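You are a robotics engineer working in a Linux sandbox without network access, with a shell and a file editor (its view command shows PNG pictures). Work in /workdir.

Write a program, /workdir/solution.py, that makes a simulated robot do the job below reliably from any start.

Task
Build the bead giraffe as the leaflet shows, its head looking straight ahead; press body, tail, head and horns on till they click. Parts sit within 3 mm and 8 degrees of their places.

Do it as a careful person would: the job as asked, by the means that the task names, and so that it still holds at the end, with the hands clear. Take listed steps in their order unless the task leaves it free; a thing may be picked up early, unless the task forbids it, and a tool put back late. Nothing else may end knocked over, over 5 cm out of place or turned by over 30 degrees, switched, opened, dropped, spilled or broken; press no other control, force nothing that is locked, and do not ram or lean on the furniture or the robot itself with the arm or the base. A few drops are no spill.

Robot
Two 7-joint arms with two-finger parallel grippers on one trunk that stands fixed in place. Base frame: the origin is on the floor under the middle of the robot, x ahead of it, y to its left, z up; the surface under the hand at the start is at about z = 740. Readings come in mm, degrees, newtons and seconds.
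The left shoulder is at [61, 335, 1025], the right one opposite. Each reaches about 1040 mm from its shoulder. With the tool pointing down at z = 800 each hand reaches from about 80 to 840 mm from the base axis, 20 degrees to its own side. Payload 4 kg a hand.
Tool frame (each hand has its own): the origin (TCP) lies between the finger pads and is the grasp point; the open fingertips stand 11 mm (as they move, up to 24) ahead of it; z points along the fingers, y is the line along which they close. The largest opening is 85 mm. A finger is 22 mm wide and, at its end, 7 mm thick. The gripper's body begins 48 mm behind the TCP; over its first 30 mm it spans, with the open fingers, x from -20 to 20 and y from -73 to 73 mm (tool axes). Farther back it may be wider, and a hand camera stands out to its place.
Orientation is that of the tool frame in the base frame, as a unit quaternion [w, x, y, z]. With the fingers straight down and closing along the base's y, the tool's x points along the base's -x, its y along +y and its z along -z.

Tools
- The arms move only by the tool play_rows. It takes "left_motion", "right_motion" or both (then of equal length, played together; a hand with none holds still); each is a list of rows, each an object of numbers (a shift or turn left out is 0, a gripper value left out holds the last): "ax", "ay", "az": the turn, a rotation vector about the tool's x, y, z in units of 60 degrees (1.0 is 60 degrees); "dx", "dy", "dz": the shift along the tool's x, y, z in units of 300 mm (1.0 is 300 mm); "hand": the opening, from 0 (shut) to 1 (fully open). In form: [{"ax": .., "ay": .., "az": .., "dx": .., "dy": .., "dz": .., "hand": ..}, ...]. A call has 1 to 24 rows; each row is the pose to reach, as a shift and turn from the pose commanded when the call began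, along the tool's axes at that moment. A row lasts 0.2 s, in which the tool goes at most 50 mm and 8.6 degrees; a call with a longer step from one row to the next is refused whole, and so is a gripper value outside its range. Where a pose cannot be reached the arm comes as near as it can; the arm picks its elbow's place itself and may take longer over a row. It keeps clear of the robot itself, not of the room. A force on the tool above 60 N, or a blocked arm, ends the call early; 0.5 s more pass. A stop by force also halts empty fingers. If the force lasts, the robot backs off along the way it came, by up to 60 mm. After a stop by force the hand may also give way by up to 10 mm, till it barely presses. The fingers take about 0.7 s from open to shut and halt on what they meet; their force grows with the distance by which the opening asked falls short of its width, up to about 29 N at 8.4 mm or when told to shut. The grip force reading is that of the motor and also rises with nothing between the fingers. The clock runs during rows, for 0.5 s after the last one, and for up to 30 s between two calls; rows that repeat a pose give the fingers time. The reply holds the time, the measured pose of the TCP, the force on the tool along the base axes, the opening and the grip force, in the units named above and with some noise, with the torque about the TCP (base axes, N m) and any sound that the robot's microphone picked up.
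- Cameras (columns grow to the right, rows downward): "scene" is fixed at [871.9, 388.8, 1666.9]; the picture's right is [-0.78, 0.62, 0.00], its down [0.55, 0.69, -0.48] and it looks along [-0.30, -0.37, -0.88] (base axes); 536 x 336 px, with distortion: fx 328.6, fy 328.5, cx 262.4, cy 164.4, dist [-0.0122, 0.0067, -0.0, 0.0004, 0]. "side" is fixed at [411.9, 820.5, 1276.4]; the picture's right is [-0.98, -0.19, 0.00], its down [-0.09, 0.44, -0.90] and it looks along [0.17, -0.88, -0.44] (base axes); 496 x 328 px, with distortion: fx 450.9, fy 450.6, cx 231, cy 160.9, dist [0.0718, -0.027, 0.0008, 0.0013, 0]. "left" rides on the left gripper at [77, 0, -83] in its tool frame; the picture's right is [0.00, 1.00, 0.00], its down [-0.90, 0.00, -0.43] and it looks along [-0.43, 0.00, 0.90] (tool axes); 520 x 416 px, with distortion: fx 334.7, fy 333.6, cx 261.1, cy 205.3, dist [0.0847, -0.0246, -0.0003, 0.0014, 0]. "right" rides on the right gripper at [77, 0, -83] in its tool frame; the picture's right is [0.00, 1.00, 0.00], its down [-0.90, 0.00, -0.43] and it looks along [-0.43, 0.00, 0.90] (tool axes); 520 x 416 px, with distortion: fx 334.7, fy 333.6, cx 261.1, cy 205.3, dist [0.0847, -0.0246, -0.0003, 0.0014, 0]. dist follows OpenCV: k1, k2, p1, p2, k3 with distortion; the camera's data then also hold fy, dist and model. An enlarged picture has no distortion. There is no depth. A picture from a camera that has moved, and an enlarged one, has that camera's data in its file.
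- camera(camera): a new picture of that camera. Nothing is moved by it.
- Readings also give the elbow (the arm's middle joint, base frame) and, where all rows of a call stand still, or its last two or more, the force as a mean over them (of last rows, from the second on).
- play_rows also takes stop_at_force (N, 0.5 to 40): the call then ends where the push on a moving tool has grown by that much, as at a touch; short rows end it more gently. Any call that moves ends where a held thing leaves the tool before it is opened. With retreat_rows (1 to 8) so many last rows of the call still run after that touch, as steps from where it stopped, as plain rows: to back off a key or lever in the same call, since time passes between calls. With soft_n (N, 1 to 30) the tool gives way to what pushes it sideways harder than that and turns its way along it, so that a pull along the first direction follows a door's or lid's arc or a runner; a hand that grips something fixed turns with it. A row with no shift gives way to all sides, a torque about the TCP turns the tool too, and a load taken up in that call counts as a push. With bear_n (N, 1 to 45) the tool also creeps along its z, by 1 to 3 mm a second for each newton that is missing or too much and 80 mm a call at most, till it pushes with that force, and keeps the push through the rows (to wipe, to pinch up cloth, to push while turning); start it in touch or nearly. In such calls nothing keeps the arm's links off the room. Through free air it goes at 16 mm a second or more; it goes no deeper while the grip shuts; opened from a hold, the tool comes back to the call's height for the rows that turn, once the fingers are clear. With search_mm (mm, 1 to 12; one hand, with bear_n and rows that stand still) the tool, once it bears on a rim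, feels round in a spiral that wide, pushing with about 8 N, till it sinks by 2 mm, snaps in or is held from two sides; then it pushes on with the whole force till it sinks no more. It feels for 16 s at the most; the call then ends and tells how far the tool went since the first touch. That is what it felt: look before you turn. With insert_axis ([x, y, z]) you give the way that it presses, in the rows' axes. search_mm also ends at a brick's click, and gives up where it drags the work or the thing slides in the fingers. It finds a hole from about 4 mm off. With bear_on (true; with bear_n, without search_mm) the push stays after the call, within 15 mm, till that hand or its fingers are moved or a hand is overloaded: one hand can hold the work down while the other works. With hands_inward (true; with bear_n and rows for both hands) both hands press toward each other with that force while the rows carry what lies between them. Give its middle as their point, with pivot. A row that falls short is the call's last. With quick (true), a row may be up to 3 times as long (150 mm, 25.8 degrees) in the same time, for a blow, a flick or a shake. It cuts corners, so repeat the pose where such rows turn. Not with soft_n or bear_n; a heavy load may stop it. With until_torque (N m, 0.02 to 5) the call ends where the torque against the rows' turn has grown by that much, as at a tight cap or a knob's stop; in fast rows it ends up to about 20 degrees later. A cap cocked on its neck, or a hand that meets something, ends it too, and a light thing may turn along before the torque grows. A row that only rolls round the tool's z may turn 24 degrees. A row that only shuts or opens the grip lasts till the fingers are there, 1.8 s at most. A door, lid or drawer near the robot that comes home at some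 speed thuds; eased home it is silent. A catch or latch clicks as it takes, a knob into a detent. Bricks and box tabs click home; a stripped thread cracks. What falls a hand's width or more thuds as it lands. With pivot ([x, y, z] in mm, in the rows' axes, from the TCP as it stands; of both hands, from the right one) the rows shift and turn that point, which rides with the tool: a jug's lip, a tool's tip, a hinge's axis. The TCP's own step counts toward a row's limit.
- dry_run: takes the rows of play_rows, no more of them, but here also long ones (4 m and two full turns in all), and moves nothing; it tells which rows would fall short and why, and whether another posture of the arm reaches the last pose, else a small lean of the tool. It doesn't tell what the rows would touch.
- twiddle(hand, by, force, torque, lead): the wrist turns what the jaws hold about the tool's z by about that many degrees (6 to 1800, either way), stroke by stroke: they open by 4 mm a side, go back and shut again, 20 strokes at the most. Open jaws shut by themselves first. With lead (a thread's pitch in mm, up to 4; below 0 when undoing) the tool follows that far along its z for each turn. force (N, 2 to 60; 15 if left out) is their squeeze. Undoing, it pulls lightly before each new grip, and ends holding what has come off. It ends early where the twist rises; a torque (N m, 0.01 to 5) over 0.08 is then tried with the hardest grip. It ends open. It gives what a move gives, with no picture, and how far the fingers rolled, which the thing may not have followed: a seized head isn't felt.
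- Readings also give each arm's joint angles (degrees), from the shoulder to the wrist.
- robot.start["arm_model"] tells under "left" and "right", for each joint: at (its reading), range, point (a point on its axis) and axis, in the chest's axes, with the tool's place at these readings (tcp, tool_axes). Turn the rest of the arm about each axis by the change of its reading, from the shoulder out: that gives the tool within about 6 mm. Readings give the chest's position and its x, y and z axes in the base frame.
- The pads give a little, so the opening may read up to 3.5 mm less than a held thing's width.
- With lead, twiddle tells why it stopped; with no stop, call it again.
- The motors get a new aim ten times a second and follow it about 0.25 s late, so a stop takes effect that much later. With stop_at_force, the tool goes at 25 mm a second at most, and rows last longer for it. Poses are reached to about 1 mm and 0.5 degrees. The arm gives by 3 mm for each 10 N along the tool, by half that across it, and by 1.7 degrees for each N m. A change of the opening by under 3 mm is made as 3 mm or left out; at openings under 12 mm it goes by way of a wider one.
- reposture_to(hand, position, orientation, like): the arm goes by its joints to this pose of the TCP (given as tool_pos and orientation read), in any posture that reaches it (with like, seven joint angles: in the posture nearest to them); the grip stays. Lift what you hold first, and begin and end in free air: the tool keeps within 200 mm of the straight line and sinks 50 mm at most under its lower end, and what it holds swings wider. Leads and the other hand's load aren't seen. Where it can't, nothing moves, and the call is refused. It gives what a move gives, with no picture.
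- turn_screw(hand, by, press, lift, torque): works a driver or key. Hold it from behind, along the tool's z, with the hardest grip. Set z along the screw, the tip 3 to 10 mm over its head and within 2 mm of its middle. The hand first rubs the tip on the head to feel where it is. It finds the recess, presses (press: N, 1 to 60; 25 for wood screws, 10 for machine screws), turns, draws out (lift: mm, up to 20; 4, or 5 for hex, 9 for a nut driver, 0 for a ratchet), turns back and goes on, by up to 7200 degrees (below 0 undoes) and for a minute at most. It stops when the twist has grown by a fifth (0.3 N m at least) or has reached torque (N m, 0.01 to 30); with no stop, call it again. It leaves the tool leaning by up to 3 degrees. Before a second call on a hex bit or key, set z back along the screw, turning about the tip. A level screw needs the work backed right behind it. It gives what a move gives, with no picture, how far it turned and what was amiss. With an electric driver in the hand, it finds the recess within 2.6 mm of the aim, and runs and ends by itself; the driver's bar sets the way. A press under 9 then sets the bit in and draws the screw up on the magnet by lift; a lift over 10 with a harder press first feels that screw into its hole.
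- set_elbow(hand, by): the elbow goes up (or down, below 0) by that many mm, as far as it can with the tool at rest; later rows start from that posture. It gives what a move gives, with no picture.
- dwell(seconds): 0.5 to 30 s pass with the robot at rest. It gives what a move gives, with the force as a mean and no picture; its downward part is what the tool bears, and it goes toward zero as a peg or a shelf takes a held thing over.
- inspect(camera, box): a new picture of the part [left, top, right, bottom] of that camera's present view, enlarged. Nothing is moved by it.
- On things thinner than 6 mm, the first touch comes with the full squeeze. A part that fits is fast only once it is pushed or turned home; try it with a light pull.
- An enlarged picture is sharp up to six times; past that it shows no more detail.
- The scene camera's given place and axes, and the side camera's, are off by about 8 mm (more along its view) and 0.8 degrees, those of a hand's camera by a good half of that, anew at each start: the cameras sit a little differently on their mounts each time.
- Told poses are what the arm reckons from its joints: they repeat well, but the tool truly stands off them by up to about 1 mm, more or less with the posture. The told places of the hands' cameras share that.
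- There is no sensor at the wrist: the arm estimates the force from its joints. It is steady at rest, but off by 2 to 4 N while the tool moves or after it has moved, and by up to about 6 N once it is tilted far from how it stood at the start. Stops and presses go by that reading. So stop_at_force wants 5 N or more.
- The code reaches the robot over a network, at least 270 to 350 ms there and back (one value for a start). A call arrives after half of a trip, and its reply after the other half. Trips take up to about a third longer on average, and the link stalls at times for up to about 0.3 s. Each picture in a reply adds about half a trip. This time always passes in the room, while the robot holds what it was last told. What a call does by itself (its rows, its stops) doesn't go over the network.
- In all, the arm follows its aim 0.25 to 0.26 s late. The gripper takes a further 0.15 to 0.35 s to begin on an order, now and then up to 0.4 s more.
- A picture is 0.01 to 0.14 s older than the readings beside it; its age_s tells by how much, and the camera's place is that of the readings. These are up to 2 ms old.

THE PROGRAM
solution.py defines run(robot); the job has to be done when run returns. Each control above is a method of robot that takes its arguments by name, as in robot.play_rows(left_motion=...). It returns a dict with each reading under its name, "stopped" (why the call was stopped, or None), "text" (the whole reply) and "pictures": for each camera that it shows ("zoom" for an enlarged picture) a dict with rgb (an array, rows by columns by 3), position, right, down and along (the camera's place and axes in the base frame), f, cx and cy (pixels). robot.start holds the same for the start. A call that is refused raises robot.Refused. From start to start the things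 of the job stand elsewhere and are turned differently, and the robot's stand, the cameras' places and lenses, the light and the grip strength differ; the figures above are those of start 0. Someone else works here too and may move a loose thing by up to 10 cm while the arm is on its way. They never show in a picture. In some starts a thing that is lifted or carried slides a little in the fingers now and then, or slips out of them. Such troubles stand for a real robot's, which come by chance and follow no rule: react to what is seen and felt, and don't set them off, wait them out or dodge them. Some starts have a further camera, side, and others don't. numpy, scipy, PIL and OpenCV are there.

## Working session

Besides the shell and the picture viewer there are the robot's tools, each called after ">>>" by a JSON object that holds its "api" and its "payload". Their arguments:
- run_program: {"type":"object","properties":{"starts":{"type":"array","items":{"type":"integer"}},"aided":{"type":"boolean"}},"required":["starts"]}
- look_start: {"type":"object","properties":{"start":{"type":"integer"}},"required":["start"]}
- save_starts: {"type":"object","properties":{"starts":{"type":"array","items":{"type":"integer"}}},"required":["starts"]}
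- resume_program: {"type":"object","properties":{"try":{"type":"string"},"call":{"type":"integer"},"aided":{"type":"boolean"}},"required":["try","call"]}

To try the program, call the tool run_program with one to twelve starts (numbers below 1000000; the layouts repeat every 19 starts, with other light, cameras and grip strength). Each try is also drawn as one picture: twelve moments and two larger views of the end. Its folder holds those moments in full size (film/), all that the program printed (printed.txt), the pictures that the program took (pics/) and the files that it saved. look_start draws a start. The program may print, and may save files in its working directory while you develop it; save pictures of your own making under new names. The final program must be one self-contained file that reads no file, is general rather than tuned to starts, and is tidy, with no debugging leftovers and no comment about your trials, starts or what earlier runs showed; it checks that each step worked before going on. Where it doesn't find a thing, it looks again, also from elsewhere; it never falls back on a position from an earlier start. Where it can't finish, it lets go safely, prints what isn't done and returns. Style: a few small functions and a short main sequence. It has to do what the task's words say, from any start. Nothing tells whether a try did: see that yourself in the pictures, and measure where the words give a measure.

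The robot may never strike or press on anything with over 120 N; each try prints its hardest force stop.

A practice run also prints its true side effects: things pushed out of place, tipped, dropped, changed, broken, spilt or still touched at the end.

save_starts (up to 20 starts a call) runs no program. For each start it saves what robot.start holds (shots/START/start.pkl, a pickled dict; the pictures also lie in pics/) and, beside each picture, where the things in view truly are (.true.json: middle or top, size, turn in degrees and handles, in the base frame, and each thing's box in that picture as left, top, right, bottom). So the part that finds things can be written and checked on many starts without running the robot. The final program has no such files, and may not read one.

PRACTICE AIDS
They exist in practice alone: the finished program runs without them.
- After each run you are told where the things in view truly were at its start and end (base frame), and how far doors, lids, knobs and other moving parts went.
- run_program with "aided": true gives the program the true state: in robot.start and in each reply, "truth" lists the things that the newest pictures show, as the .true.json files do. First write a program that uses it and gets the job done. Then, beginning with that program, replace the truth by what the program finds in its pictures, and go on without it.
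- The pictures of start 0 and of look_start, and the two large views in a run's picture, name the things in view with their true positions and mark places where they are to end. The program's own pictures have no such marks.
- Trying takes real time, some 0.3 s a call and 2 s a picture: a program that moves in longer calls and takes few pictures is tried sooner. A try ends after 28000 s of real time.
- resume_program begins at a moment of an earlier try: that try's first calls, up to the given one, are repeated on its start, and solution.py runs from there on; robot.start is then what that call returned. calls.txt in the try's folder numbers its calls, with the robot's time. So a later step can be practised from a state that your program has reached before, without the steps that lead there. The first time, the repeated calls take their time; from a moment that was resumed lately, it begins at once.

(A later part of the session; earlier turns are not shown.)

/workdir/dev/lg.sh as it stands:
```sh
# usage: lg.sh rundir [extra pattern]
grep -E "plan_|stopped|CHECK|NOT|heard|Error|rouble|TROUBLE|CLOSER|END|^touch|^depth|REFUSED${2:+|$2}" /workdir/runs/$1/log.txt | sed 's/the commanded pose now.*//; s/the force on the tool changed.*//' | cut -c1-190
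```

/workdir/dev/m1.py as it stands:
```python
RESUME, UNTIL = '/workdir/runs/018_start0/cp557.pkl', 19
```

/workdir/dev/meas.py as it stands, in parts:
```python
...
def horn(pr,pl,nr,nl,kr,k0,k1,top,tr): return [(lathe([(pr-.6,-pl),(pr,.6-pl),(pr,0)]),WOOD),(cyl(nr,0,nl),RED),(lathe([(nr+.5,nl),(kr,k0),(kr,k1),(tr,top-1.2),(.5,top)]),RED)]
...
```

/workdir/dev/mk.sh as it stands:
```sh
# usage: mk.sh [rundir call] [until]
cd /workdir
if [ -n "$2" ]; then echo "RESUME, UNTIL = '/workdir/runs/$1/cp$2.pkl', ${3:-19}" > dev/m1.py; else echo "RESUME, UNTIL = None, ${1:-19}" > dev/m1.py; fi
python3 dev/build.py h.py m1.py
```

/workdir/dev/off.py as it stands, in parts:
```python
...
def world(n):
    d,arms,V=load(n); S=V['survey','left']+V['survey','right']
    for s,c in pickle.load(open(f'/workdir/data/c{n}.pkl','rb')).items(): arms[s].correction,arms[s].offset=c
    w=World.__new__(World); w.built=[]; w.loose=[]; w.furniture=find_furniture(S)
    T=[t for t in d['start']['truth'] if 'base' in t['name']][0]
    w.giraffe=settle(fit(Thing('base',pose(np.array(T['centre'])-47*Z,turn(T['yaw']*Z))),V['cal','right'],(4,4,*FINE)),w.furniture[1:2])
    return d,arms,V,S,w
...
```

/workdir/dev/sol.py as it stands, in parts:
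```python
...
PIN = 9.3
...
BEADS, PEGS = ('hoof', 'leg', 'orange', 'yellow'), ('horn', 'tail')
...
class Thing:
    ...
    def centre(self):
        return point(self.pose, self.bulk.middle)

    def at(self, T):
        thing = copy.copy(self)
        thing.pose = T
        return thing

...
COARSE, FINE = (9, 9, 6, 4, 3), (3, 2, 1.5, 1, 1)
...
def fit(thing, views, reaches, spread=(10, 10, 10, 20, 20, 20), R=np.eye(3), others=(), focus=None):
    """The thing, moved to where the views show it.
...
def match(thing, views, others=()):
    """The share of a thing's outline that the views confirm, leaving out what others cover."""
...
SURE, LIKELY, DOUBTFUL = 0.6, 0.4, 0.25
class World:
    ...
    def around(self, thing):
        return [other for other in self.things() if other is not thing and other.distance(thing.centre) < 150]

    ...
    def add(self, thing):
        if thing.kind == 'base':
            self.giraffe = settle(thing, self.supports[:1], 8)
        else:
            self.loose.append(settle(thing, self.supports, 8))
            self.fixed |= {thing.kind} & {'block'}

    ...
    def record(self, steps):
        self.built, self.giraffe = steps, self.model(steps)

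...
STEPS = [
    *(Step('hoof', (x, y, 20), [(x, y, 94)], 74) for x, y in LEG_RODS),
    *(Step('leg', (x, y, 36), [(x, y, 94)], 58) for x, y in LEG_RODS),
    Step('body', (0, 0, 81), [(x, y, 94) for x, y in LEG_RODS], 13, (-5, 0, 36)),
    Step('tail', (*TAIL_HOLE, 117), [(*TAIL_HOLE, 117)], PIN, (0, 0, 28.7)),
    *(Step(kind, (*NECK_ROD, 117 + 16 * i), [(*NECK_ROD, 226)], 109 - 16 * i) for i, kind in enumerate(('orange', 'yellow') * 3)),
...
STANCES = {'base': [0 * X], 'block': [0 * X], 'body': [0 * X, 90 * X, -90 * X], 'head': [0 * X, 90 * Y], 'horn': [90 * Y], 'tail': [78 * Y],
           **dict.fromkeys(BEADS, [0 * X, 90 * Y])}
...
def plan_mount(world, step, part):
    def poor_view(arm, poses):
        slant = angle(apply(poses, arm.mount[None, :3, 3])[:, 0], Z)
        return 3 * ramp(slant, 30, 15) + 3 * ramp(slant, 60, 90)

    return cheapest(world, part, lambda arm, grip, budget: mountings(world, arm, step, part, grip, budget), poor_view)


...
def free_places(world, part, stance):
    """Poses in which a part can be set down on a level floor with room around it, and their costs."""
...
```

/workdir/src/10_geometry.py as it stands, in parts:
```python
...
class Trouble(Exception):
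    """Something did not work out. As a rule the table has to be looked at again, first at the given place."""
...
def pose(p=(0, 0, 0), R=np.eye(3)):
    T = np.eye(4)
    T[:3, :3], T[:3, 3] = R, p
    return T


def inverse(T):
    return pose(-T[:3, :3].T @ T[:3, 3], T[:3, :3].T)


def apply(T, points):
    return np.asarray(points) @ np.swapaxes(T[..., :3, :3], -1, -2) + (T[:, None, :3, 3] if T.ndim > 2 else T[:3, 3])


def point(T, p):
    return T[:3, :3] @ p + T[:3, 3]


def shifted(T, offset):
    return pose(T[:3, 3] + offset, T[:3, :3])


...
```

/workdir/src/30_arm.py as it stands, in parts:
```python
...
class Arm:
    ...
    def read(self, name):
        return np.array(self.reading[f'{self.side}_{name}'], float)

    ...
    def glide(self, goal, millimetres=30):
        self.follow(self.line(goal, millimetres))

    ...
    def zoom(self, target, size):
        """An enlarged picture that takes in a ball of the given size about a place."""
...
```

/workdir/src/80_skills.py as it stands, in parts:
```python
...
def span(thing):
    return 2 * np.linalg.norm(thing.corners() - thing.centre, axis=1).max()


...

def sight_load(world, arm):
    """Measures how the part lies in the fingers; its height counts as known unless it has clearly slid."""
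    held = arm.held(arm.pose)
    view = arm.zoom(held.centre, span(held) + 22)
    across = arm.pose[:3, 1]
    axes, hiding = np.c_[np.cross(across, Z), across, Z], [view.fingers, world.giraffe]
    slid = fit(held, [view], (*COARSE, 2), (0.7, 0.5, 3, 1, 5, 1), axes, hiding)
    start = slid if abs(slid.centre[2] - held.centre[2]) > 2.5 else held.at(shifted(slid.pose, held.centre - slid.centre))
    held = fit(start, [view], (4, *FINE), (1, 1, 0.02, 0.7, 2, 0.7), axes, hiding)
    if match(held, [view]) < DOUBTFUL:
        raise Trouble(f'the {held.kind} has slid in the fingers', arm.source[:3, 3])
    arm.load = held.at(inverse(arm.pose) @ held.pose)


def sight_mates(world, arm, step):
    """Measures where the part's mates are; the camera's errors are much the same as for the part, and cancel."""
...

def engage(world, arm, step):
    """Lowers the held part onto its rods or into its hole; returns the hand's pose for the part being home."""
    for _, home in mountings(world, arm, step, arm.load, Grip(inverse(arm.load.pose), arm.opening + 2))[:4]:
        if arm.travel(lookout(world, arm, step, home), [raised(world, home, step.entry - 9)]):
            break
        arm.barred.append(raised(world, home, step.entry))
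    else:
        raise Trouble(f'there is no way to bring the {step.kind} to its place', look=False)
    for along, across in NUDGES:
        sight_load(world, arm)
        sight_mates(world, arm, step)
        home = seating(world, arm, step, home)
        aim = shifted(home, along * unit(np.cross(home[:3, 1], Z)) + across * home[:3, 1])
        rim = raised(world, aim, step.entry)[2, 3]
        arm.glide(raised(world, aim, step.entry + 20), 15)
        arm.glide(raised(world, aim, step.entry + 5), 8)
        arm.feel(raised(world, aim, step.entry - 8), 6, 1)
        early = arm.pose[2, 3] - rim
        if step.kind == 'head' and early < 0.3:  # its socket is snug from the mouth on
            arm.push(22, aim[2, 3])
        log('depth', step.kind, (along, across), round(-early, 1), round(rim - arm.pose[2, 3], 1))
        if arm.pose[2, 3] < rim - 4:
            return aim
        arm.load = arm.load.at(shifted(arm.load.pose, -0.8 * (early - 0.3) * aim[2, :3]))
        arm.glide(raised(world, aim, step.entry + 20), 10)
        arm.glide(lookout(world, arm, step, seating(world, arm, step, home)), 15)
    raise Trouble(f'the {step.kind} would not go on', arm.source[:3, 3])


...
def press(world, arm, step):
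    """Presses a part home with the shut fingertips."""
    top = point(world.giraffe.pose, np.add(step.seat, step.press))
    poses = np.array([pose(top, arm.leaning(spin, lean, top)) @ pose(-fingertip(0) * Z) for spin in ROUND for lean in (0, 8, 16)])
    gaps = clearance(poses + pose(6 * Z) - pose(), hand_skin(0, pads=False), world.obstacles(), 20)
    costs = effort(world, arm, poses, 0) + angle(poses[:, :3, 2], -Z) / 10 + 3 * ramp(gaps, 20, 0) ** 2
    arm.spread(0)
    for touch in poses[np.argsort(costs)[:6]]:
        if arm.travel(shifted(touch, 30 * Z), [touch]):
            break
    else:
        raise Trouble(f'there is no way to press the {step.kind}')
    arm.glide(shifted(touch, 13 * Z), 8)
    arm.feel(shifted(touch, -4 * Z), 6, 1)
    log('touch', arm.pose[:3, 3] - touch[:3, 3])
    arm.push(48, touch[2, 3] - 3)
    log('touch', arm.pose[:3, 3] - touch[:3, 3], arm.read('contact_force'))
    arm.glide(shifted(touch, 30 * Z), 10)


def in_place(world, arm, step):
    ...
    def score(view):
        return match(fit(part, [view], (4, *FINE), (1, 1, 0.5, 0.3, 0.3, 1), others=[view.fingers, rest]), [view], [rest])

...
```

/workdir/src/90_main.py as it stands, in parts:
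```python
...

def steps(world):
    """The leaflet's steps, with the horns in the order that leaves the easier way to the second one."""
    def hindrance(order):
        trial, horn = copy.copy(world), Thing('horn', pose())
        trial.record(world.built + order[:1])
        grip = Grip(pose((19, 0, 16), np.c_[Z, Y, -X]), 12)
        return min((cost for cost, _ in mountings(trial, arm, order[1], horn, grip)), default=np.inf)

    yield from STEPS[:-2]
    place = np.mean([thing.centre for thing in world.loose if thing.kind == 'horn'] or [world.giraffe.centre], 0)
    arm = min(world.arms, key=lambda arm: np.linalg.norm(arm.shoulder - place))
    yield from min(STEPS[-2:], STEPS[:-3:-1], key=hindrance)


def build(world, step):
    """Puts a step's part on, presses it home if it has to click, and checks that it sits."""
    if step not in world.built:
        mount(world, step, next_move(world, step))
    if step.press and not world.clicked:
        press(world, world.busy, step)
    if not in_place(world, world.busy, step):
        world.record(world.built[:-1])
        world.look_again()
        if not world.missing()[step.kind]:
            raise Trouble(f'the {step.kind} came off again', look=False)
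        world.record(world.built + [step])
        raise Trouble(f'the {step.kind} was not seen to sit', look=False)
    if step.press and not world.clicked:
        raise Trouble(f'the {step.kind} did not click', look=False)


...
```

View /workdir/v/a.png

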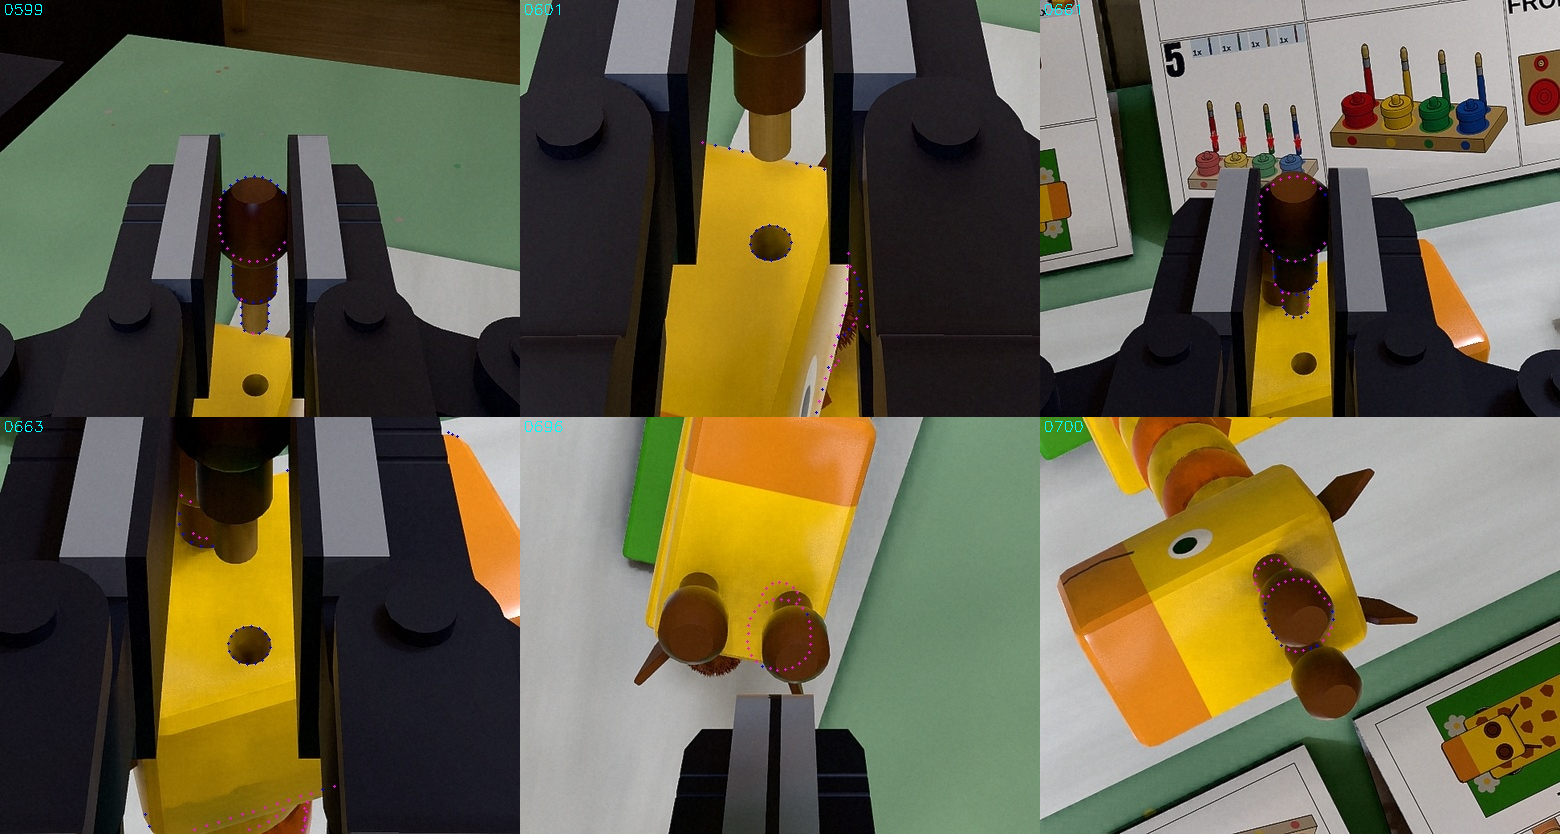

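```bash
cd /workdir; python3 - <<'EOF'
s=open('src/80_skills.py').read()
a=s.index("def sight_load("); b=s.index("def engage(")
s=s[:a]+'''def sight_load(world, arm, step):
    """Measures how the part lies in the fingers; its height counts as known unless it has clearly slid."""
    held = arm.held(arm.pose)
    view = arm.zoom(held.centre, span(held) + 22)
    across = arm.pose[:3, 1]
    axes, hiding = np.c_[np.cross(across, Z), across, Z], [view.fingers, world.giraffe]
    slid = fit(held, [view], (*COARSE, 2), (0.7, 0.5, 3, 1, 5, 1), axes, hiding)
    start = slid if abs(slid.centre[2] - held.centre[2]) > 2.5 else held.at(shifted(slid.pose, held.centre - slid.centre))
    held = fit(start, [view], (4, *FINE), (1, 1, 0.02, 0.7, 2, 0.7), axes, hiding, [-PIN * Z] if step.kind in PEGS else None)
    if match(held, [view]) < DOUBTFUL:
        raise Trouble(f'the {held.kind} has slid in the fingers', arm.source[:3, 3])
    arm.load = held.at(inverse(arm.pose) @ held.pose)


def sight_giraffe(world, arm, focus):
    """Measures where the giraffe is, most closely near some of its points."""
    places = apply(world.giraffe.pose, focus)
    wide = arm.zoom(places.mean(0) - 25 * Z, 170)
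    hiding = [wide.fingers] + ([arm.held(arm.pose)] if arm.load else [])
    giraffe = fit(world.giraffe, [wide], COARSE + FINE[:3], (8, 8, 0.02, 0.02, 0.02, 2), others=hiding + world.around(world.giraffe))
    if match(giraffe, [wide], hiding) < DOUBTFUL:
        raise Trouble('the giraffe is not where it was')
    near = arm.zoom(apply(giraffe.pose, focus).mean(0), 50 + np.ptp(places, axis=0).max())
    world.giraffe = fit(giraffe, [near], FINE, (2, 2, 0.02, 0.02, 0.02, 0.5), others=hiding, focus=focus)


'''+s[b:]
s=s.replace("        sight_load(world, arm)\n        sight_mates(world, arm, step)\n","        sight_load(world, arm, step)\n        sight_giraffe(world, arm, step.mates)\n")
s=s.replace("-0.8 * (early - 0.3)","-0.9 * (early + 0.3)")
s=s.replace('''    arm.glide(shifted(touch, 13 * Z), 8)
''','''    sight_giraffe(world, arm, [np.add(step.seat, step.press)])
    touch = shifted(touch, point(world.giraffe.pose, np.add(step.seat, step.press)) - top)
    arm.glide(shifted(touch, 13 * Z), 8)
''')
s=s.replace("(4, *FINE), (1, 1, 0.5, 0.3, 0.3, 1), others","(5, 4, *FINE), (1.5, 1.5, 0.5, 0.3, 0.3, 1), others")
open('src/80_skills.py','w').write(s)
s=open('src/90_main.py').read()
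a=s.index("def steps("); b=s.index("def build(")
s=s[:a]+'''def steps(world):
    """The leaflet's steps, with the horns in the order that leaves the easier way to the second one."""
    def hindrance(order):
        trial = copy.copy(world)
        trial.record(world.built + order[:1])
        return min((plan_mount(trial, order[1], horn).cost for horn in horns), default=0)

    yield from STEPS[:-2]
    horns = [thing for thing in world.loose if thing.kind == 'horn']
    horns += [horn.at(place) for horn in horns for place in free_places(world, horn, *STANCES['horn'])[0][:1]]
    yield from min(STEPS[-2:], STEPS[:-3:-1], key=hindrance)


'''+s[b:]
open('src/90_main.py','w').write(s)
EOF
bash dev/mk.sh; cd dev; python3 o12.py 1 8 | cut -c1-400
```

```text
1755 lines
1 | t17 | base r c0.9 w34 lean4/0 b37 by 37 4 | SHIFT body r c1.6 w6 lean40/50 b66 | SHIFT horn r c0.2 w12 lean0/0 b48 | SHIFT horn r c0.1 w12 lean0/0 b48 | SHIFT horn r c0.1 w12 lean0/0 b48 | SHIFT horn r c0.1 w12 lean0/0 b48 | SHIFT horn r c0.1 w12 lean0/0 b48 | TROUBLE no good grasp was found for the horn
8 | t22 | SHIFT hoof r c2.2 w21 lean30/60 b22 | SHIFT leg l c2.9 w18 lean25/70 b29 | SHIFT body l c2.1 w6 lean40/50 b66 | SHIFT yellow r c0.5 w24 lean16/10 b44 | TROUBLE no horn is in sight
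```

>>> {"api": "run_program", "payload": {"starts": [1,2,3,4,6,11]}}

```text
start 1: the program ran to its end; ended at 400 s after 234 calls; force stops 0; side effects: none; picture: runs/023_start1/film.png
truly, at the start (base frame, mm): giraffe base middle [432.0, -129.0, 791.0], turned -86.0 degrees; hoof bead middle [503.0, -3.0, 754.0], turned -144.0 degrees; leg bead middle [736.0, -21.0, 768.0], turned 139.0 degrees; hoof bead middle [560.0, 18.0, 754.0], turned 24.0 degrees; leg bead middle [614.0, -64.0, 768.0], turned 172.0 degrees; hoof bead middle [345.0, 84.0, 748.0], turned 26.0 degrees; leg bead middle [637.0, 49.0, 768.0], turned -15.0 degrees; hoof bead middle [528.0, 128.0, 754.0], turned 56.0 degrees; leg bead middle [689.0, -134.0, 768.0], turned 162.0 degrees; neck bead middle [462.0, 74.0, 754.0], turned -162.0 degrees; neck bead middle [399.0, -280.0, 748.0], turned 139.0 degrees; neck bead middle [556.0, -230.0, 754.0], turned -90.0 degrees; neck bead middle [556.0, -288.0, 754.0], turned -90.0 degrees; neck bead middle [726.0, -80.0, 754.0], turned -125.0 degrees; neck bead middle [681.0, -268.0, 754.0], turned 10.0 degrees; giraffe body middle [579.0, -136.0, 773.0], turned -104.0 degrees
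truly, at the end (base frame, mm): giraffe base middle [390.0, -52.0, 787.0], turned -88.0 degrees; hoof bead middle [503.0, -3.0, 754.0], turned -144.0 degrees; leg bead middle [736.0, -21.0, 768.0], turned 139.0 degrees; hoof bead middle [560.0, 18.0, 754.0], turned 24.0 degrees; leg bead middle [614.0, -64.0, 768.0], turned 172.0 degrees; hoof bead middle [345.0, 84.0, 748.0], turned 26.0 degrees; leg bead middle [637.0, 49.0, 768.0], turned -15.0 degrees; hoof bead middle [528.0, 128.0, 754.0], turned 56.0 degrees; leg bead middle [689.0, -134.0, 768.0], turned 162.0 degrees; neck bead middle [462.0, 74.0, 754.0], turned -162.0 degrees; neck bead middle [399.0, -280.0, 748.0], turned 139.0 degrees; neck bead middle [556.0, -230.0, 754.0], turned -90.0 degrees; neck bead middle [556.0, -288.0, 754.0], turned -90.0 degrees; neck bead middle [726.0, -80.0, 754.0], turned -125.0 degrees; neck bead middle [681.0, -268.0, 754.0], turned 10.0 degrees; giraffe body middle [579.0, -136.0, 773.0], turned -104.0 degrees
Not done: the base is not where it was; Not done: not put on: hoof, hoof, hoof, hoof, leg, leg, leg, leg, body, tail, orange, yellow, orange, yellow, orange, yellow, head, horn, horn

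start 2: the program ran to its end; ended at 1645 s after 827 calls; force stops 0; side effects: none; picture: runs/023_start2/film.png
truly, at the start (base frame, mm): giraffe base middle [585.0, -45.0, 793.0], turned -90.0 degrees; hoof bead middle [349.0, 41.0, 748.0], turned 152.0 degrees; leg bead middle [675.0, 150.0, 768.0], turned 167.0 degrees; hoof bead middle [497.0, 25.0, 748.0], turned -62.0 degrees; leg bead middle [837.0, 100.0, 761.0], turned -159.0 degrees; hoof bead middle [609.0, 140.0, 754.0], turned -148.0 degrees; leg bead middle [769.0, 158.0, 768.0], turned 150.0 degrees; hoof bead middle [400.0, -5.0, 748.0], turned 79.0 degrees; leg bead middle [666.0, 90.0, 768.0], turned 93.0 degrees; neck bead middle [569.0, -179.0, 754.0], turned 32.0 degrees; neck bead middle [501.0, -291.0, 751.0], turned -69.0 degrees; neck bead middle [500.0, -41.0, 751.0], turned -63.0 degrees; neck bead middle [529.0, 68.0, 754.0], turned 10.0 degrees; neck bead middle [666.0, -216.0, 754.0], turned 170.0 degrees; neck bead middle [826.0, -172.0, 751.0], turned 83.0 degrees; giraffe body middle [744.0, 16.0, 773.0], turned -150.0 degrees
truly, at the end (base frame, mm): giraffe base middle [586.0, -42.0, 793.0], turned -90.0 degrees; hoof bead middle [571.0, -9.0, 774.0], turned -173.0 degrees; leg bead middle [567.0, -75.0, 804.0], turned 27.0 degrees; hoof bead middle [605.0, -75.0, 774.0], turned -141.0 degrees; leg bead middle [572.0, -9.0, 804.0], turned 34.0 degrees; hoof bead middle [567.0, -75.0, 774.0], turned -179.0 degrees; leg bead middle [600.0, -9.0, 804.0], turned 14.0 degrees; hoof bead middle [600.0, -9.0, 774.0], turned -139.0 degrees; leg bead middle [605.0, -74.0, 804.0], turned -68.0 degrees; neck bead middle [586.0, -74.0, 872.0], turned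 -8.0 degrees; neck bead middle [586.0, -74.0, 920.0], turned -35.0 degrees; neck bead middle [586.0, -74.0, 936.0], turned 37.0 degrees; neck bead middle [586.0, -74.0, 888.0], turned -136.0 degrees; neck bead middle [586.0, -74.0, 904.0], turned 115.0 degrees; neck bead middle [586.0, -74.0, 952.0], turned -7.0 degrees; giraffe body middle [586.0, -42.0, 900.0], turned -89.0 degrees
The giraffe is built.

start 3: the program ran to its end; ended at 606 s after 383 calls; force stops 0; side effects: none; picture: runs/023_start3/film.png
truly, at the start (base frame, mm): giraffe base middle [532.0, -15.0, 793.0], turned -174.0 degrees; hoof bead middle [588.0, 114.0, 754.0], turned 43.0 degrees; leg bead middle [733.0, 23.0, 768.0], turned -33.0 degrees; hoof bead middle [538.0, 125.0, 754.0], turned -70.0 degrees; leg bead middle [641.0, 32.0, 768.0], turned 73.0 degrees; hoof bead middle [592.0, -130.0, 754.0], turned 179.0 degrees; leg bead middle [780.0, 149.0, 768.0], turned -59.0 degrees; hoof bead middle [496.0, 120.0, 748.0], turned -162.0 degrees; leg bead middle [831.0, 14.0, 755.0], turned -131.0 degrees; neck bead middle [522.0, -167.0, 754.0], turned 1.0 degrees; neck bead middle [620.0, -239.0, 754.0], turned -55.0 degrees; neck bead middle [452.0, -259.0, 748.0], turned 73.0 degrees; neck bead middle [502.0, -101.0, 751.0], turned 30.0 degrees; neck bead middle [647.0, -163.0, 754.0], turned 5.0 degrees; neck bead middle [779.0, -223.0, 754.0], turned 90.0 degrees; giraffe body middle [741.0, -22.0, 773.0], turned -130.0 degrees
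truly, at the end (base frame, mm): giraffe base middle [370.0, 11.0, 787.0], turned -180.0 degrees; hoof bead middle [588.0, 114.0, 754.0], turned 43.0 degrees; leg bead middle [733.0, 23.0, 768.0], turned -33.0 degrees; hoof bead middle [538.0, 125.0, 754.0], turned -70.0 degrees; leg bead middle [641.0, 32.0, 768.0], turned 73.0 degrees; hoof bead middle [592.0, -130.0, 754.0], turned 179.0 degrees; leg bead middle [780.0, 149.0, 768.0], turned -59.0 degrees; hoof bead middle [337.0, -8.0, 768.0], turned 52.0 degrees; leg bead middle [831.0, 14.0, 755.0], turned -131.0 degrees; neck bead middle [522.0, -167.0, 754.0], turned 1.0 degrees; neck bead middle [620.0, -239.0, 754.0], turned -55.0 degrees; neck bead middle [452.0, -259.0, 748.0], turned 73.0 degrees; neck bead middle [502.0, -101.0, 751.0], turned 30.0 degrees; neck bead middle [647.0, -163.0, 754.0], turned 5.0 degrees; neck bead middle [779.0, -223.0, 754.0], turned 90.0 degrees; giraffe body middle [741.0, -22.0, 773.0], turned -130.0 degrees
 = join([edges_of(thing, view, reach, others) for view in views])
  File "solution.py", line 665, in join
    return Edges(*map(np.concatenate, zip(*edges)))
TypeError: Edges.__new__() missing 7 required positional arguments: 'place', 'outward', 'offset', 'strength', 'weight', 'solid', and 'colour'

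start 4: the program ran to its end; ended at 436 s after 276 calls; force stops 0; side effects: none; picture: runs/023_start4/film.png
truly, at the start (base frame, mm): giraffe base middle [462.0, 98.0, 791.0], turned 36.0 degrees; hoof bead middle [576.0, 35.0, 754.0], turned -68.0 degrees; leg bead middle [782.0, 84.0, 768.0], turned -101.0 degrees; hoof bead middle [476.0, 270.0, 748.0], turned 53.0 degrees; leg bead middle [799.0, 310.0, 768.0], turned 42.0 degrees; hoof bead middle [583.0, 133.0, 754.0], turned 143.0 degrees; leg bead middle [783.0, 268.0, 768.0], turned -64.0 degrees; hoof bead middle [597.0, 341.0, 754.0], turned 176.0 degrees; leg bead middle [633.0, 224.0, 768.0], turned -76.0 degrees; neck bead middle [560.0, 234.0, 754.0], turned 173.0 degrees; neck bead middle [363.0, -43.0, 748.0], turned -12.0 degrees; neck bead middle [501.0, -12.0, 751.0], turned -169.0 degrees; neck bead middle [615.0, 39.0, 754.0], turned -94.0 degrees; neck bead middle [734.0, 257.0, 754.0], turned 167.0 degrees; neck bead middle [672.0, 159.0, 754.0], turned 177.0 degrees; giraffe body middle [764.0, 165.0, 773.0], turned -178.0 degrees
truly, at the end (base frame, mm): giraffe base middle [421.0, 101.0, 787.0], turned 45.0 degrees; hoof bead middle [576.0, 35.0, 754.0], turned -68.0 degrees; leg bead middle [782.0, 84.0, 768.0], turned -101.0 degrees; hoof bead middle [476.0, 270.0, 748.0], turned 53.0 degrees; leg bead middle [799.0, 310.0, 768.0], turned 42.0 degrees; hoof bead middle [431.0, 138.0, 768.0], turned 3.0 degrees; leg bead middle [783.0, 268.0, 768.0], turned -64.0 degrees; hoof bead middle [597.0, 341.0, 754.0], turned 176.0 degrees; leg bead middle [633.0, 224.0, 768.0], turned -76.0 degrees; neck bead middle [560.0, 234.0, 754.0], turned 173.0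 degrees; neck bead middle [363.0, -43.0, 748.0], turned -12.0 degrees; neck bead middle [501.0, -12.0, 751.0], turned -169.0 degrees; neck bead middle [615.0, 39.0, 754.0], turned -94.0 degrees; neck bead middle [734.0, 257.0, 754.0], turned 167.0 degrees; neck bead middle [672.0, 159.0, 754.0], turned 177.0 degrees; giraffe body middle [764.0, 165.0, 773.0], turned -178.0 degrees
 = join([edges_of(thing, view, reach, others) for view in views])
  File "solution.py", line 665, in join
    return Edges(*map(np.concatenate, zip(*edges)))
TypeError: Edges.__new__() missing 7 required positional arguments: 'place', 'outward', 'offset', 'strength', 'weight', 'solid', and 'colour'

start 6: the program ran to its end; ended at 234 s after 140 calls; force stops 0; side effects: none; picture: runs/023_start6/film.png
truly, at the start (base frame, mm): giraffe base middle [635.0, -45.0, 793.0], turned -90.0 degrees; hoof bead middle [534.0, -144.0, 748.0], turned 114.0 degrees; leg bead middle [795.0, -137.0, 768.0], turned -69.0 degrees; hoof bead middle [497.0, -29.0, 748.0], turned 108.0 degrees; leg bead middle [739.0, 94.0, 768.0], turned 121.0 degrees; hoof bead middle [672.0, -178.0, 754.0], turned 85.0 degrees; leg bead middle [859.0, 126.0, 768.0], turned -164.0 degrees; hoof bead middle [545.0, 27.0, 750.0], turned 100.0 degrees; leg bead middle [716.0, 52.0, 768.0], turned -122.0 degrees; neck bead middle [640.0, 53.0, 754.0], turned -84.0 degrees; neck bead middle [427.0, -157.0, 748.0], turned 138.0 degrees; neck bead middle [591.0, -154.0, 754.0], turned 31.0 degrees; neck bead middle [612.0, -229.0, 754.0], turned 113.0 degrees; neck bead middle [753.0, -144.0, 754.0], turned -106.0 degrees; neck bead middle [767.0, -237.0, 754.0], turned 35.0 degrees; giraffe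 body middle [807.0, -37.0, 773.0], turned 138.0 degrees
truly, at the end (base frame, mm): giraffe base middle [635.0, -45.0, 793.0], turned -90.0 degrees; hoof bead middle [534.0, -144.0, 748.0], turned 114.0 degrees; leg bead middle [795.0, -137.0, 768.0], turned -69.0 degrees; hoof bead middle [497.0, -29.0, 748.0], turned 108.0 degrees; leg bead middle [739.0, 94.0, 768.0], turned 121.0 degrees; hoof bead middle [672.0, -178.0, 754.0], turned 85.0 degrees; leg bead middle [859.0, 126.0, 768.0], turned -164.0 degrees; hoof bead middle [545.0, 27.0, 750.0], turned 100.0 degrees; leg bead middle [716.0, 52.0, 768.0], turned -122.0 degrees; neck bead middle [640.0, 53.0, 754.0], turned -84.0 degrees; neck bead middle [427.0, -157.0, 748.0], turned 138.0 degrees; neck bead middle [591.0, -154.0, 754.0], turned 31.0 degrees; neck bead middle [612.0, -229.0, 754.0], turned 113.0 degrees; neck bead middle [753.0, -144.0, 754.0], turned -106.0 degrees; neck bead middle [767.0, -237.0, 754.0], turned 35.0 degrees; giraffe body middle [807.0, -37.0, 773.0], turned 138.0 degrees
 = join([edges_of(thing, view, reach, others) for view in views])
  File "solution.py", line 665, in join
    return Edges(*map(np.concatenate, zip(*edges)))
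TypeError: Edges.__new__() missing 7 required positional arguments: 'place', 'outward', 'offset', 'strength', 'weight', 'solid', and 'colour'

start 11: the program ran to its end; ended at 3067 s after 1890 calls; force stops 0; side effects: none; picture: runs/023_start11/film.png
truly, at the start (base frame, mm): giraffe base middle [487.0, 46.0, 792.0], turned -13.0 degrees; hoof bead middle [493.0, 197.0, 750.0], turned 99.0 degrees; leg bead middle [663.0, 178.0, 768.0], turned 1.0 degrees; hoof bead middle [471.0, -106.0, 748.0], turned 56.0 degrees; leg bead middle [745.0, 229.0, 768.0], turned 164.0 degrees; hoof bead middle [567.0, 217.0, 754.0], turned 48.0 degrees; leg bead middle [761.0, 165.0, 768.0], turned 163.0 degrees; hoof bead middle [617.0, -59.0, 754.0], turned -174.0 degrees; leg bead middle [714.0, 78.0, 768.0], turned -45.0 degrees; neck bead middle [503.0, -226.0, 751.0], turned -61.0 degrees; neck bead middle [363.0, -97.0, 748.0], turned -20.0 degrees; neck bead middle [597.0, -105.0, 754.0], turned -25.0 degrees; neck bead middle [538.0, -118.0, 754.0], turned -83.0 degrees; neck bead middle [654.0, 57.0, 754.0], turned 161.0 degrees; neck bead middle [672.0, 2.0, 754.0], turned -147.0 degrees; giraffe body middle [764.0, 77.0, 773.0], turned -16.0 degrees
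truly, at the end (base frame, mm): giraffe base middle [418.0, 40.0, 787.0], turned -14.0 degrees; hoof bead middle [383.0, 35.0, 768.0], turned -168.0 degrees; leg bead middle [454.0, 51.0, 798.0], turned -80.0 degrees; hoof bead middle [455.0, 50.0, 768.0], turned 35.0 degrees; leg bead middle [390.0, 62.0, 798.0], turned 13.0 degrees; hoof bead middle [389.0, 61.0, 768.0], turned 73.0 degrees; leg bead middle [382.0, 35.0, 798.0], turned -67.0 degrees; hoof bead middle [445.0, 14.0, 768.0], turned -109.0 degrees; leg bead middle [446.0, 14.0, 798.0], turned -68.0 degrees; neck bead middle [503.0, -226.0, 751.0], turned -61.0 degrees; neck bead middle [363.0, -97.0, 748.0], turned -20.0 degrees; neck bead middle [597.0, -105.0, 754.0], turned -25.0 degrees; neck bead middle [538.0, -118.0, 754.0], turned -83.0 degrees; neck bead middle [654.0, 57.0, 754.0], turned 161.0 degrees; neck bead middle [672.0, 2.0, 754.0], turned -147.0 degrees; giraffe body middle [759.0, 73.0, 773.0], turned -16.0 degrees
Not done: the hoof was not seen to sit; Not done: the hoof was not seen to sit; Not done: there is no way to set the body down; Not done: not put on: body, tail, orange, yellow, orange, yellow, orange, yellow, head, horn, horn
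```

```bash
cd /workdir; for s in 1 3 4; do echo "== $s"; bash dev/lg.sh 023_start$s 'fit (score|sight_g)|^giraffe|File' | cut -c1-170 | head -32; done; echo == 6; grep -E 'File|CLOSER' runs/023_start6/log.txt | cut -c1-200
```

```text
== 1
giraffe base[ 436.4 -129.1  754.2] y-85.7 t4.5 s0.00 missing {}
CHECKPOINT 135 looked
  plan_shift cpu1 r c0.9 w34 tip[-33.    0.   40.5] lean4/0 b37 base[ 436.4 -129.1  754.2] y-85.7 t4.5 s0.00
TROUBLE the base is not where it was
CLOSER [ 436.4 -129.1  754.2] 260 out ['hoof[504.6  -2.6 754. ] y9.3 t0.0 s0.78'] in ['hoof[504.3  -2.8 754. ] y12.5 t0.0 s0.84']
  plan_shift cpu1 r c0.9 w44 tip[33.   0.  40.5] lean4/0 b16 base[ 436.4 -129.1  754.2] y-85.7 t4.5 s0.00
TROUBLE the base is not where it was
CLOSER [ 436.4 -129.1  754.2] 260 out ['hoof[504.3  -2.8 754. ] y12.5 t0.0 s0.84'] in ['hoof[504.5  -2.7 754. ] y12.0 t0.0 s0.85']
  plan_shift cpu1 l c0.9 w34 tip[-33.    0.   40.5] lean4/0 b17 base[ 436.4 -129.1  754.2] y-85.7 t4.5 s0.00
TROUBLE the base is not where it was
CLOSER [ 436.4 -129.1  754.2] 260 out ['hoof[504.5  -2.7 754. ] y12.0 t0.0 s0.85'] in ['hoof[504.4  -2.7 754. ] y11.9 t0.0 s0.84']
  plan_shift cpu1 l c0.9 w44 tip[33.   0.  40.5] lean4/0 b37 base[ 436.4 -129.1  754.2] y-85.7 t4.5 s0.00
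TROUBLE the base is not where it was
CLOSER [ 436.4 -129.1  754.2] 260 out ['hoof[504.4  -2.7 754. ] y11.9 t0.0 s0.84'] in ['hoof[504.5  -2.8 754. ] y9.9 t0.0 s0.84']
  plan_shift cpu1 r c0.9 w34 tip[-33.8  -0.   40.6] lean11/10 b24 base[ 436.4 -129.1  754.2] y-85.7 t4.5 s0.00
TROUBLE the base is not where it was
CLOSER [ 436.4 -129.1  754.2] 260 out ['hoof[504.5  -2.8 754. ] y9.9 t0.0 s0.84'] in ['hoof[504.5  -2.9 754. ] y9.1 t0.0 s0.83']
  plan_shift cpu1 r c1.0 w44 tip[32.2 -0.  40.6] lean11/10 b44 base[ 436.4 -129.1  754.2] y-85.7 t4.5 s0.00
TROUBLE the base is not where it was
CHECKPOINT 231 0 prepared
END real 342 cpu 53 MB 248
== 3
giraffe base[532.1 -14.8 756. ] y-174.4 t0.0 s0.00 missing {}
CHECKPOINT 126 looked
  plan_shift cpu2 r c2.1 w34 tip[-33.    0.   40.5] lean0/0 b37 base[532.1 -14.8 756. ] y-174.4 t0.0 s0.00
CHECKPOINT 151 0 prepared
  plan_mount cpu0 r c0.1 w21 tip[0.  0.  3.5] lean0/0 b35 hoof[496.3 119.8 748. ] y-9.1 t0.0 s0.70
  fit sight_giraffe base[431.8 -15.7 750. ] y-179.9 t0.0 s0.84 moved [ 12.4 -16.3   0. ] [ 0.  -0.  -0.5] match 0.09
TROUBLE the giraffe is not where it was
giraffe base[370.2  11.1 750. ] y179.9 t0.0 s0.81 missing {}
CHECKPOINT 252 looked
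  plan_mount cpu0 l c0.1 w21 tip[0.  0.  3.5] lean0/0 b35 hoof[496.4 121.5 748. ] y-3.0 t0.0 s0.69
  fit sight_giraffe base[370.1  10.8 750. ] y180.0 t0.0 s0.81 moved [-0.1 -0.2 -0. ] [0. 0. 0.] match 0.83
  fit sight_giraffe base[370.3  10.8 750. ] y180.0 t0.0 s0.81 moved [ 0.3  0.  -0. ] [-0.  0. -0.] match 0.94
depth hoof (0, 0) 9.0 9.0
  fit score hoof[337.4  -8.2 768. ] y180.0 t0.0 s0.00 moved [ 0.1 -0.1 -0. ] [-0.  0.  0.] match 0.51
CLOSER [ 741. -105.  746.] 130 out ['body[783.2 -56.7 773. ] y-129.7 t90.0 s0.63', 'head[ 732.9 -130.2  760. ] y2.3 t0.0 s0.71'] in ['body[783.1 -56.7 773. ] y-129.9 t90.
  File "solution.py", line 1747, in run
  File "solution.py", line 1610, in assemble
    trouble = persist(world, build, step)
  File "solution.py", line 1731, in persist
  File "solution.py", line 1588, in persist
  File "solution.py", line 1552, in build
  File "solution.py", line 1028, in look_again
  File "solution.py", line 1736, in take_stock
  File "solution.py", line 1080, in take_stock
  File "solution.py", line 1740, in look_closer
  File "solution.py", line 1041, in look_closer
  File "solution.py", line 1066, in interpret
  File "solution.py", line 1051, in adopt
  File "solution.py", line 872, in recognise
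  File "solution.py", line 867, in judged
  File "solution.py", line 1705, in fit
  File "solution.py", line 713, in fit
== 4
giraffe base[463.1  97.7 754. ] y36.2 t2.5 s0.00 missing {}
CHECKPOINT 136 looked
  plan_shift cpu1 l c1.1 w44 tip[33.   0.  40.5] lean2/0 b17 base[463.1  97.7 754. ] y36.2 t2.5 s0.00
150 t246 shift>set_down>feel l 14 [443.7 123.9 803.7] F [-0.2 -1.  -1.1] o 44.0 stopped in row 14 (left hand): 
CHECKPOINT 160 0 prepared
  plan_mount cpu0 l c0.1 w21 tip[0.  0.  3.5] lean0/0 b35 hoof[582.5 132.6 754. ] y-3.3 t0.0 s0.81
  fit sight_giraffe base[420.8 100.7 750. ] y44.9 t0.0 s0.82 moved [ 0.4 -0.2 -0. ] [0.  0.  0.1] match 0.84
  fit sight_giraffe base[420.7 100.5 750. ] y44.9 t0.0 s0.82 moved [-0.1 -0.3 -0. ] [ 0.  0. -0.] match 0.93
depth hoof (0, 0) 8.3 8.3
  fit score hoof[430.9 137.3 768. ] y44.9 t0.0 s0.00 moved [0.3 0.1 0. ] [-0.  0.  0.] match 0.48
  File "solution.py", line 1747, in run
  File "solution.py", line 1610, in assemble
    trouble = persist(world, build, step)
  File "solution.py", line 1731, in persist
  File "solution.py", line 1588, in persist
  File "solution.py", line 1552, in build
  File "solution.py", line 1028, in look_again
  File "solution.py", line 1736, in take_stock
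  File "solution.py", line 1080, in take_stock
  File "solution.py", line 1740, in look_closer
  File "solution.py", line 1041, in look_closer
  File "solution.py", line 1066, in interpret
  File "solution.py", line 1051, in adopt
  File "solution.py", line 872, in recognise
  File "solution.py", line 867, in judged
  File "solution.py", line 1705, in fit
  File "solution.py", line 713, in fit
  File "solution.py", line 665, in join
TypeError: Edges.__new__() missing 7 required positional arguments: 'place', 'outward', 'offset', 'strength', 'weight', 'solid', and 'colour'
END real 383 cpu 57 MB 248
== 6
  File "solution.py", line 1747, in run
  File "solution.py", line 1607, in assemble
  File "solution.py", line 1731, in persist
  File "solution.py", line 1588, in persist
  File "solution.py", line 1522, in prepare
  File "solution.py", line 1018, in look_over
  File "solution.py", line 1736, in take_stock
  File "solution.py", line 1073, in take_stock
  File "solution.py", line 1740, in look_closer
  File "solution.py", line 1041, in look_closer
  File "solution.py", line 1063, in interpret
  File "solution.py", line 1051, in adopt
  File "solution.py", line 872, in recognise
  File "solution.py", line 867, in judged
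  File "solution.py", line 1705, in fit
  File "solution.py", line 713, in fit
  File "solution.py", line 665, in join
```

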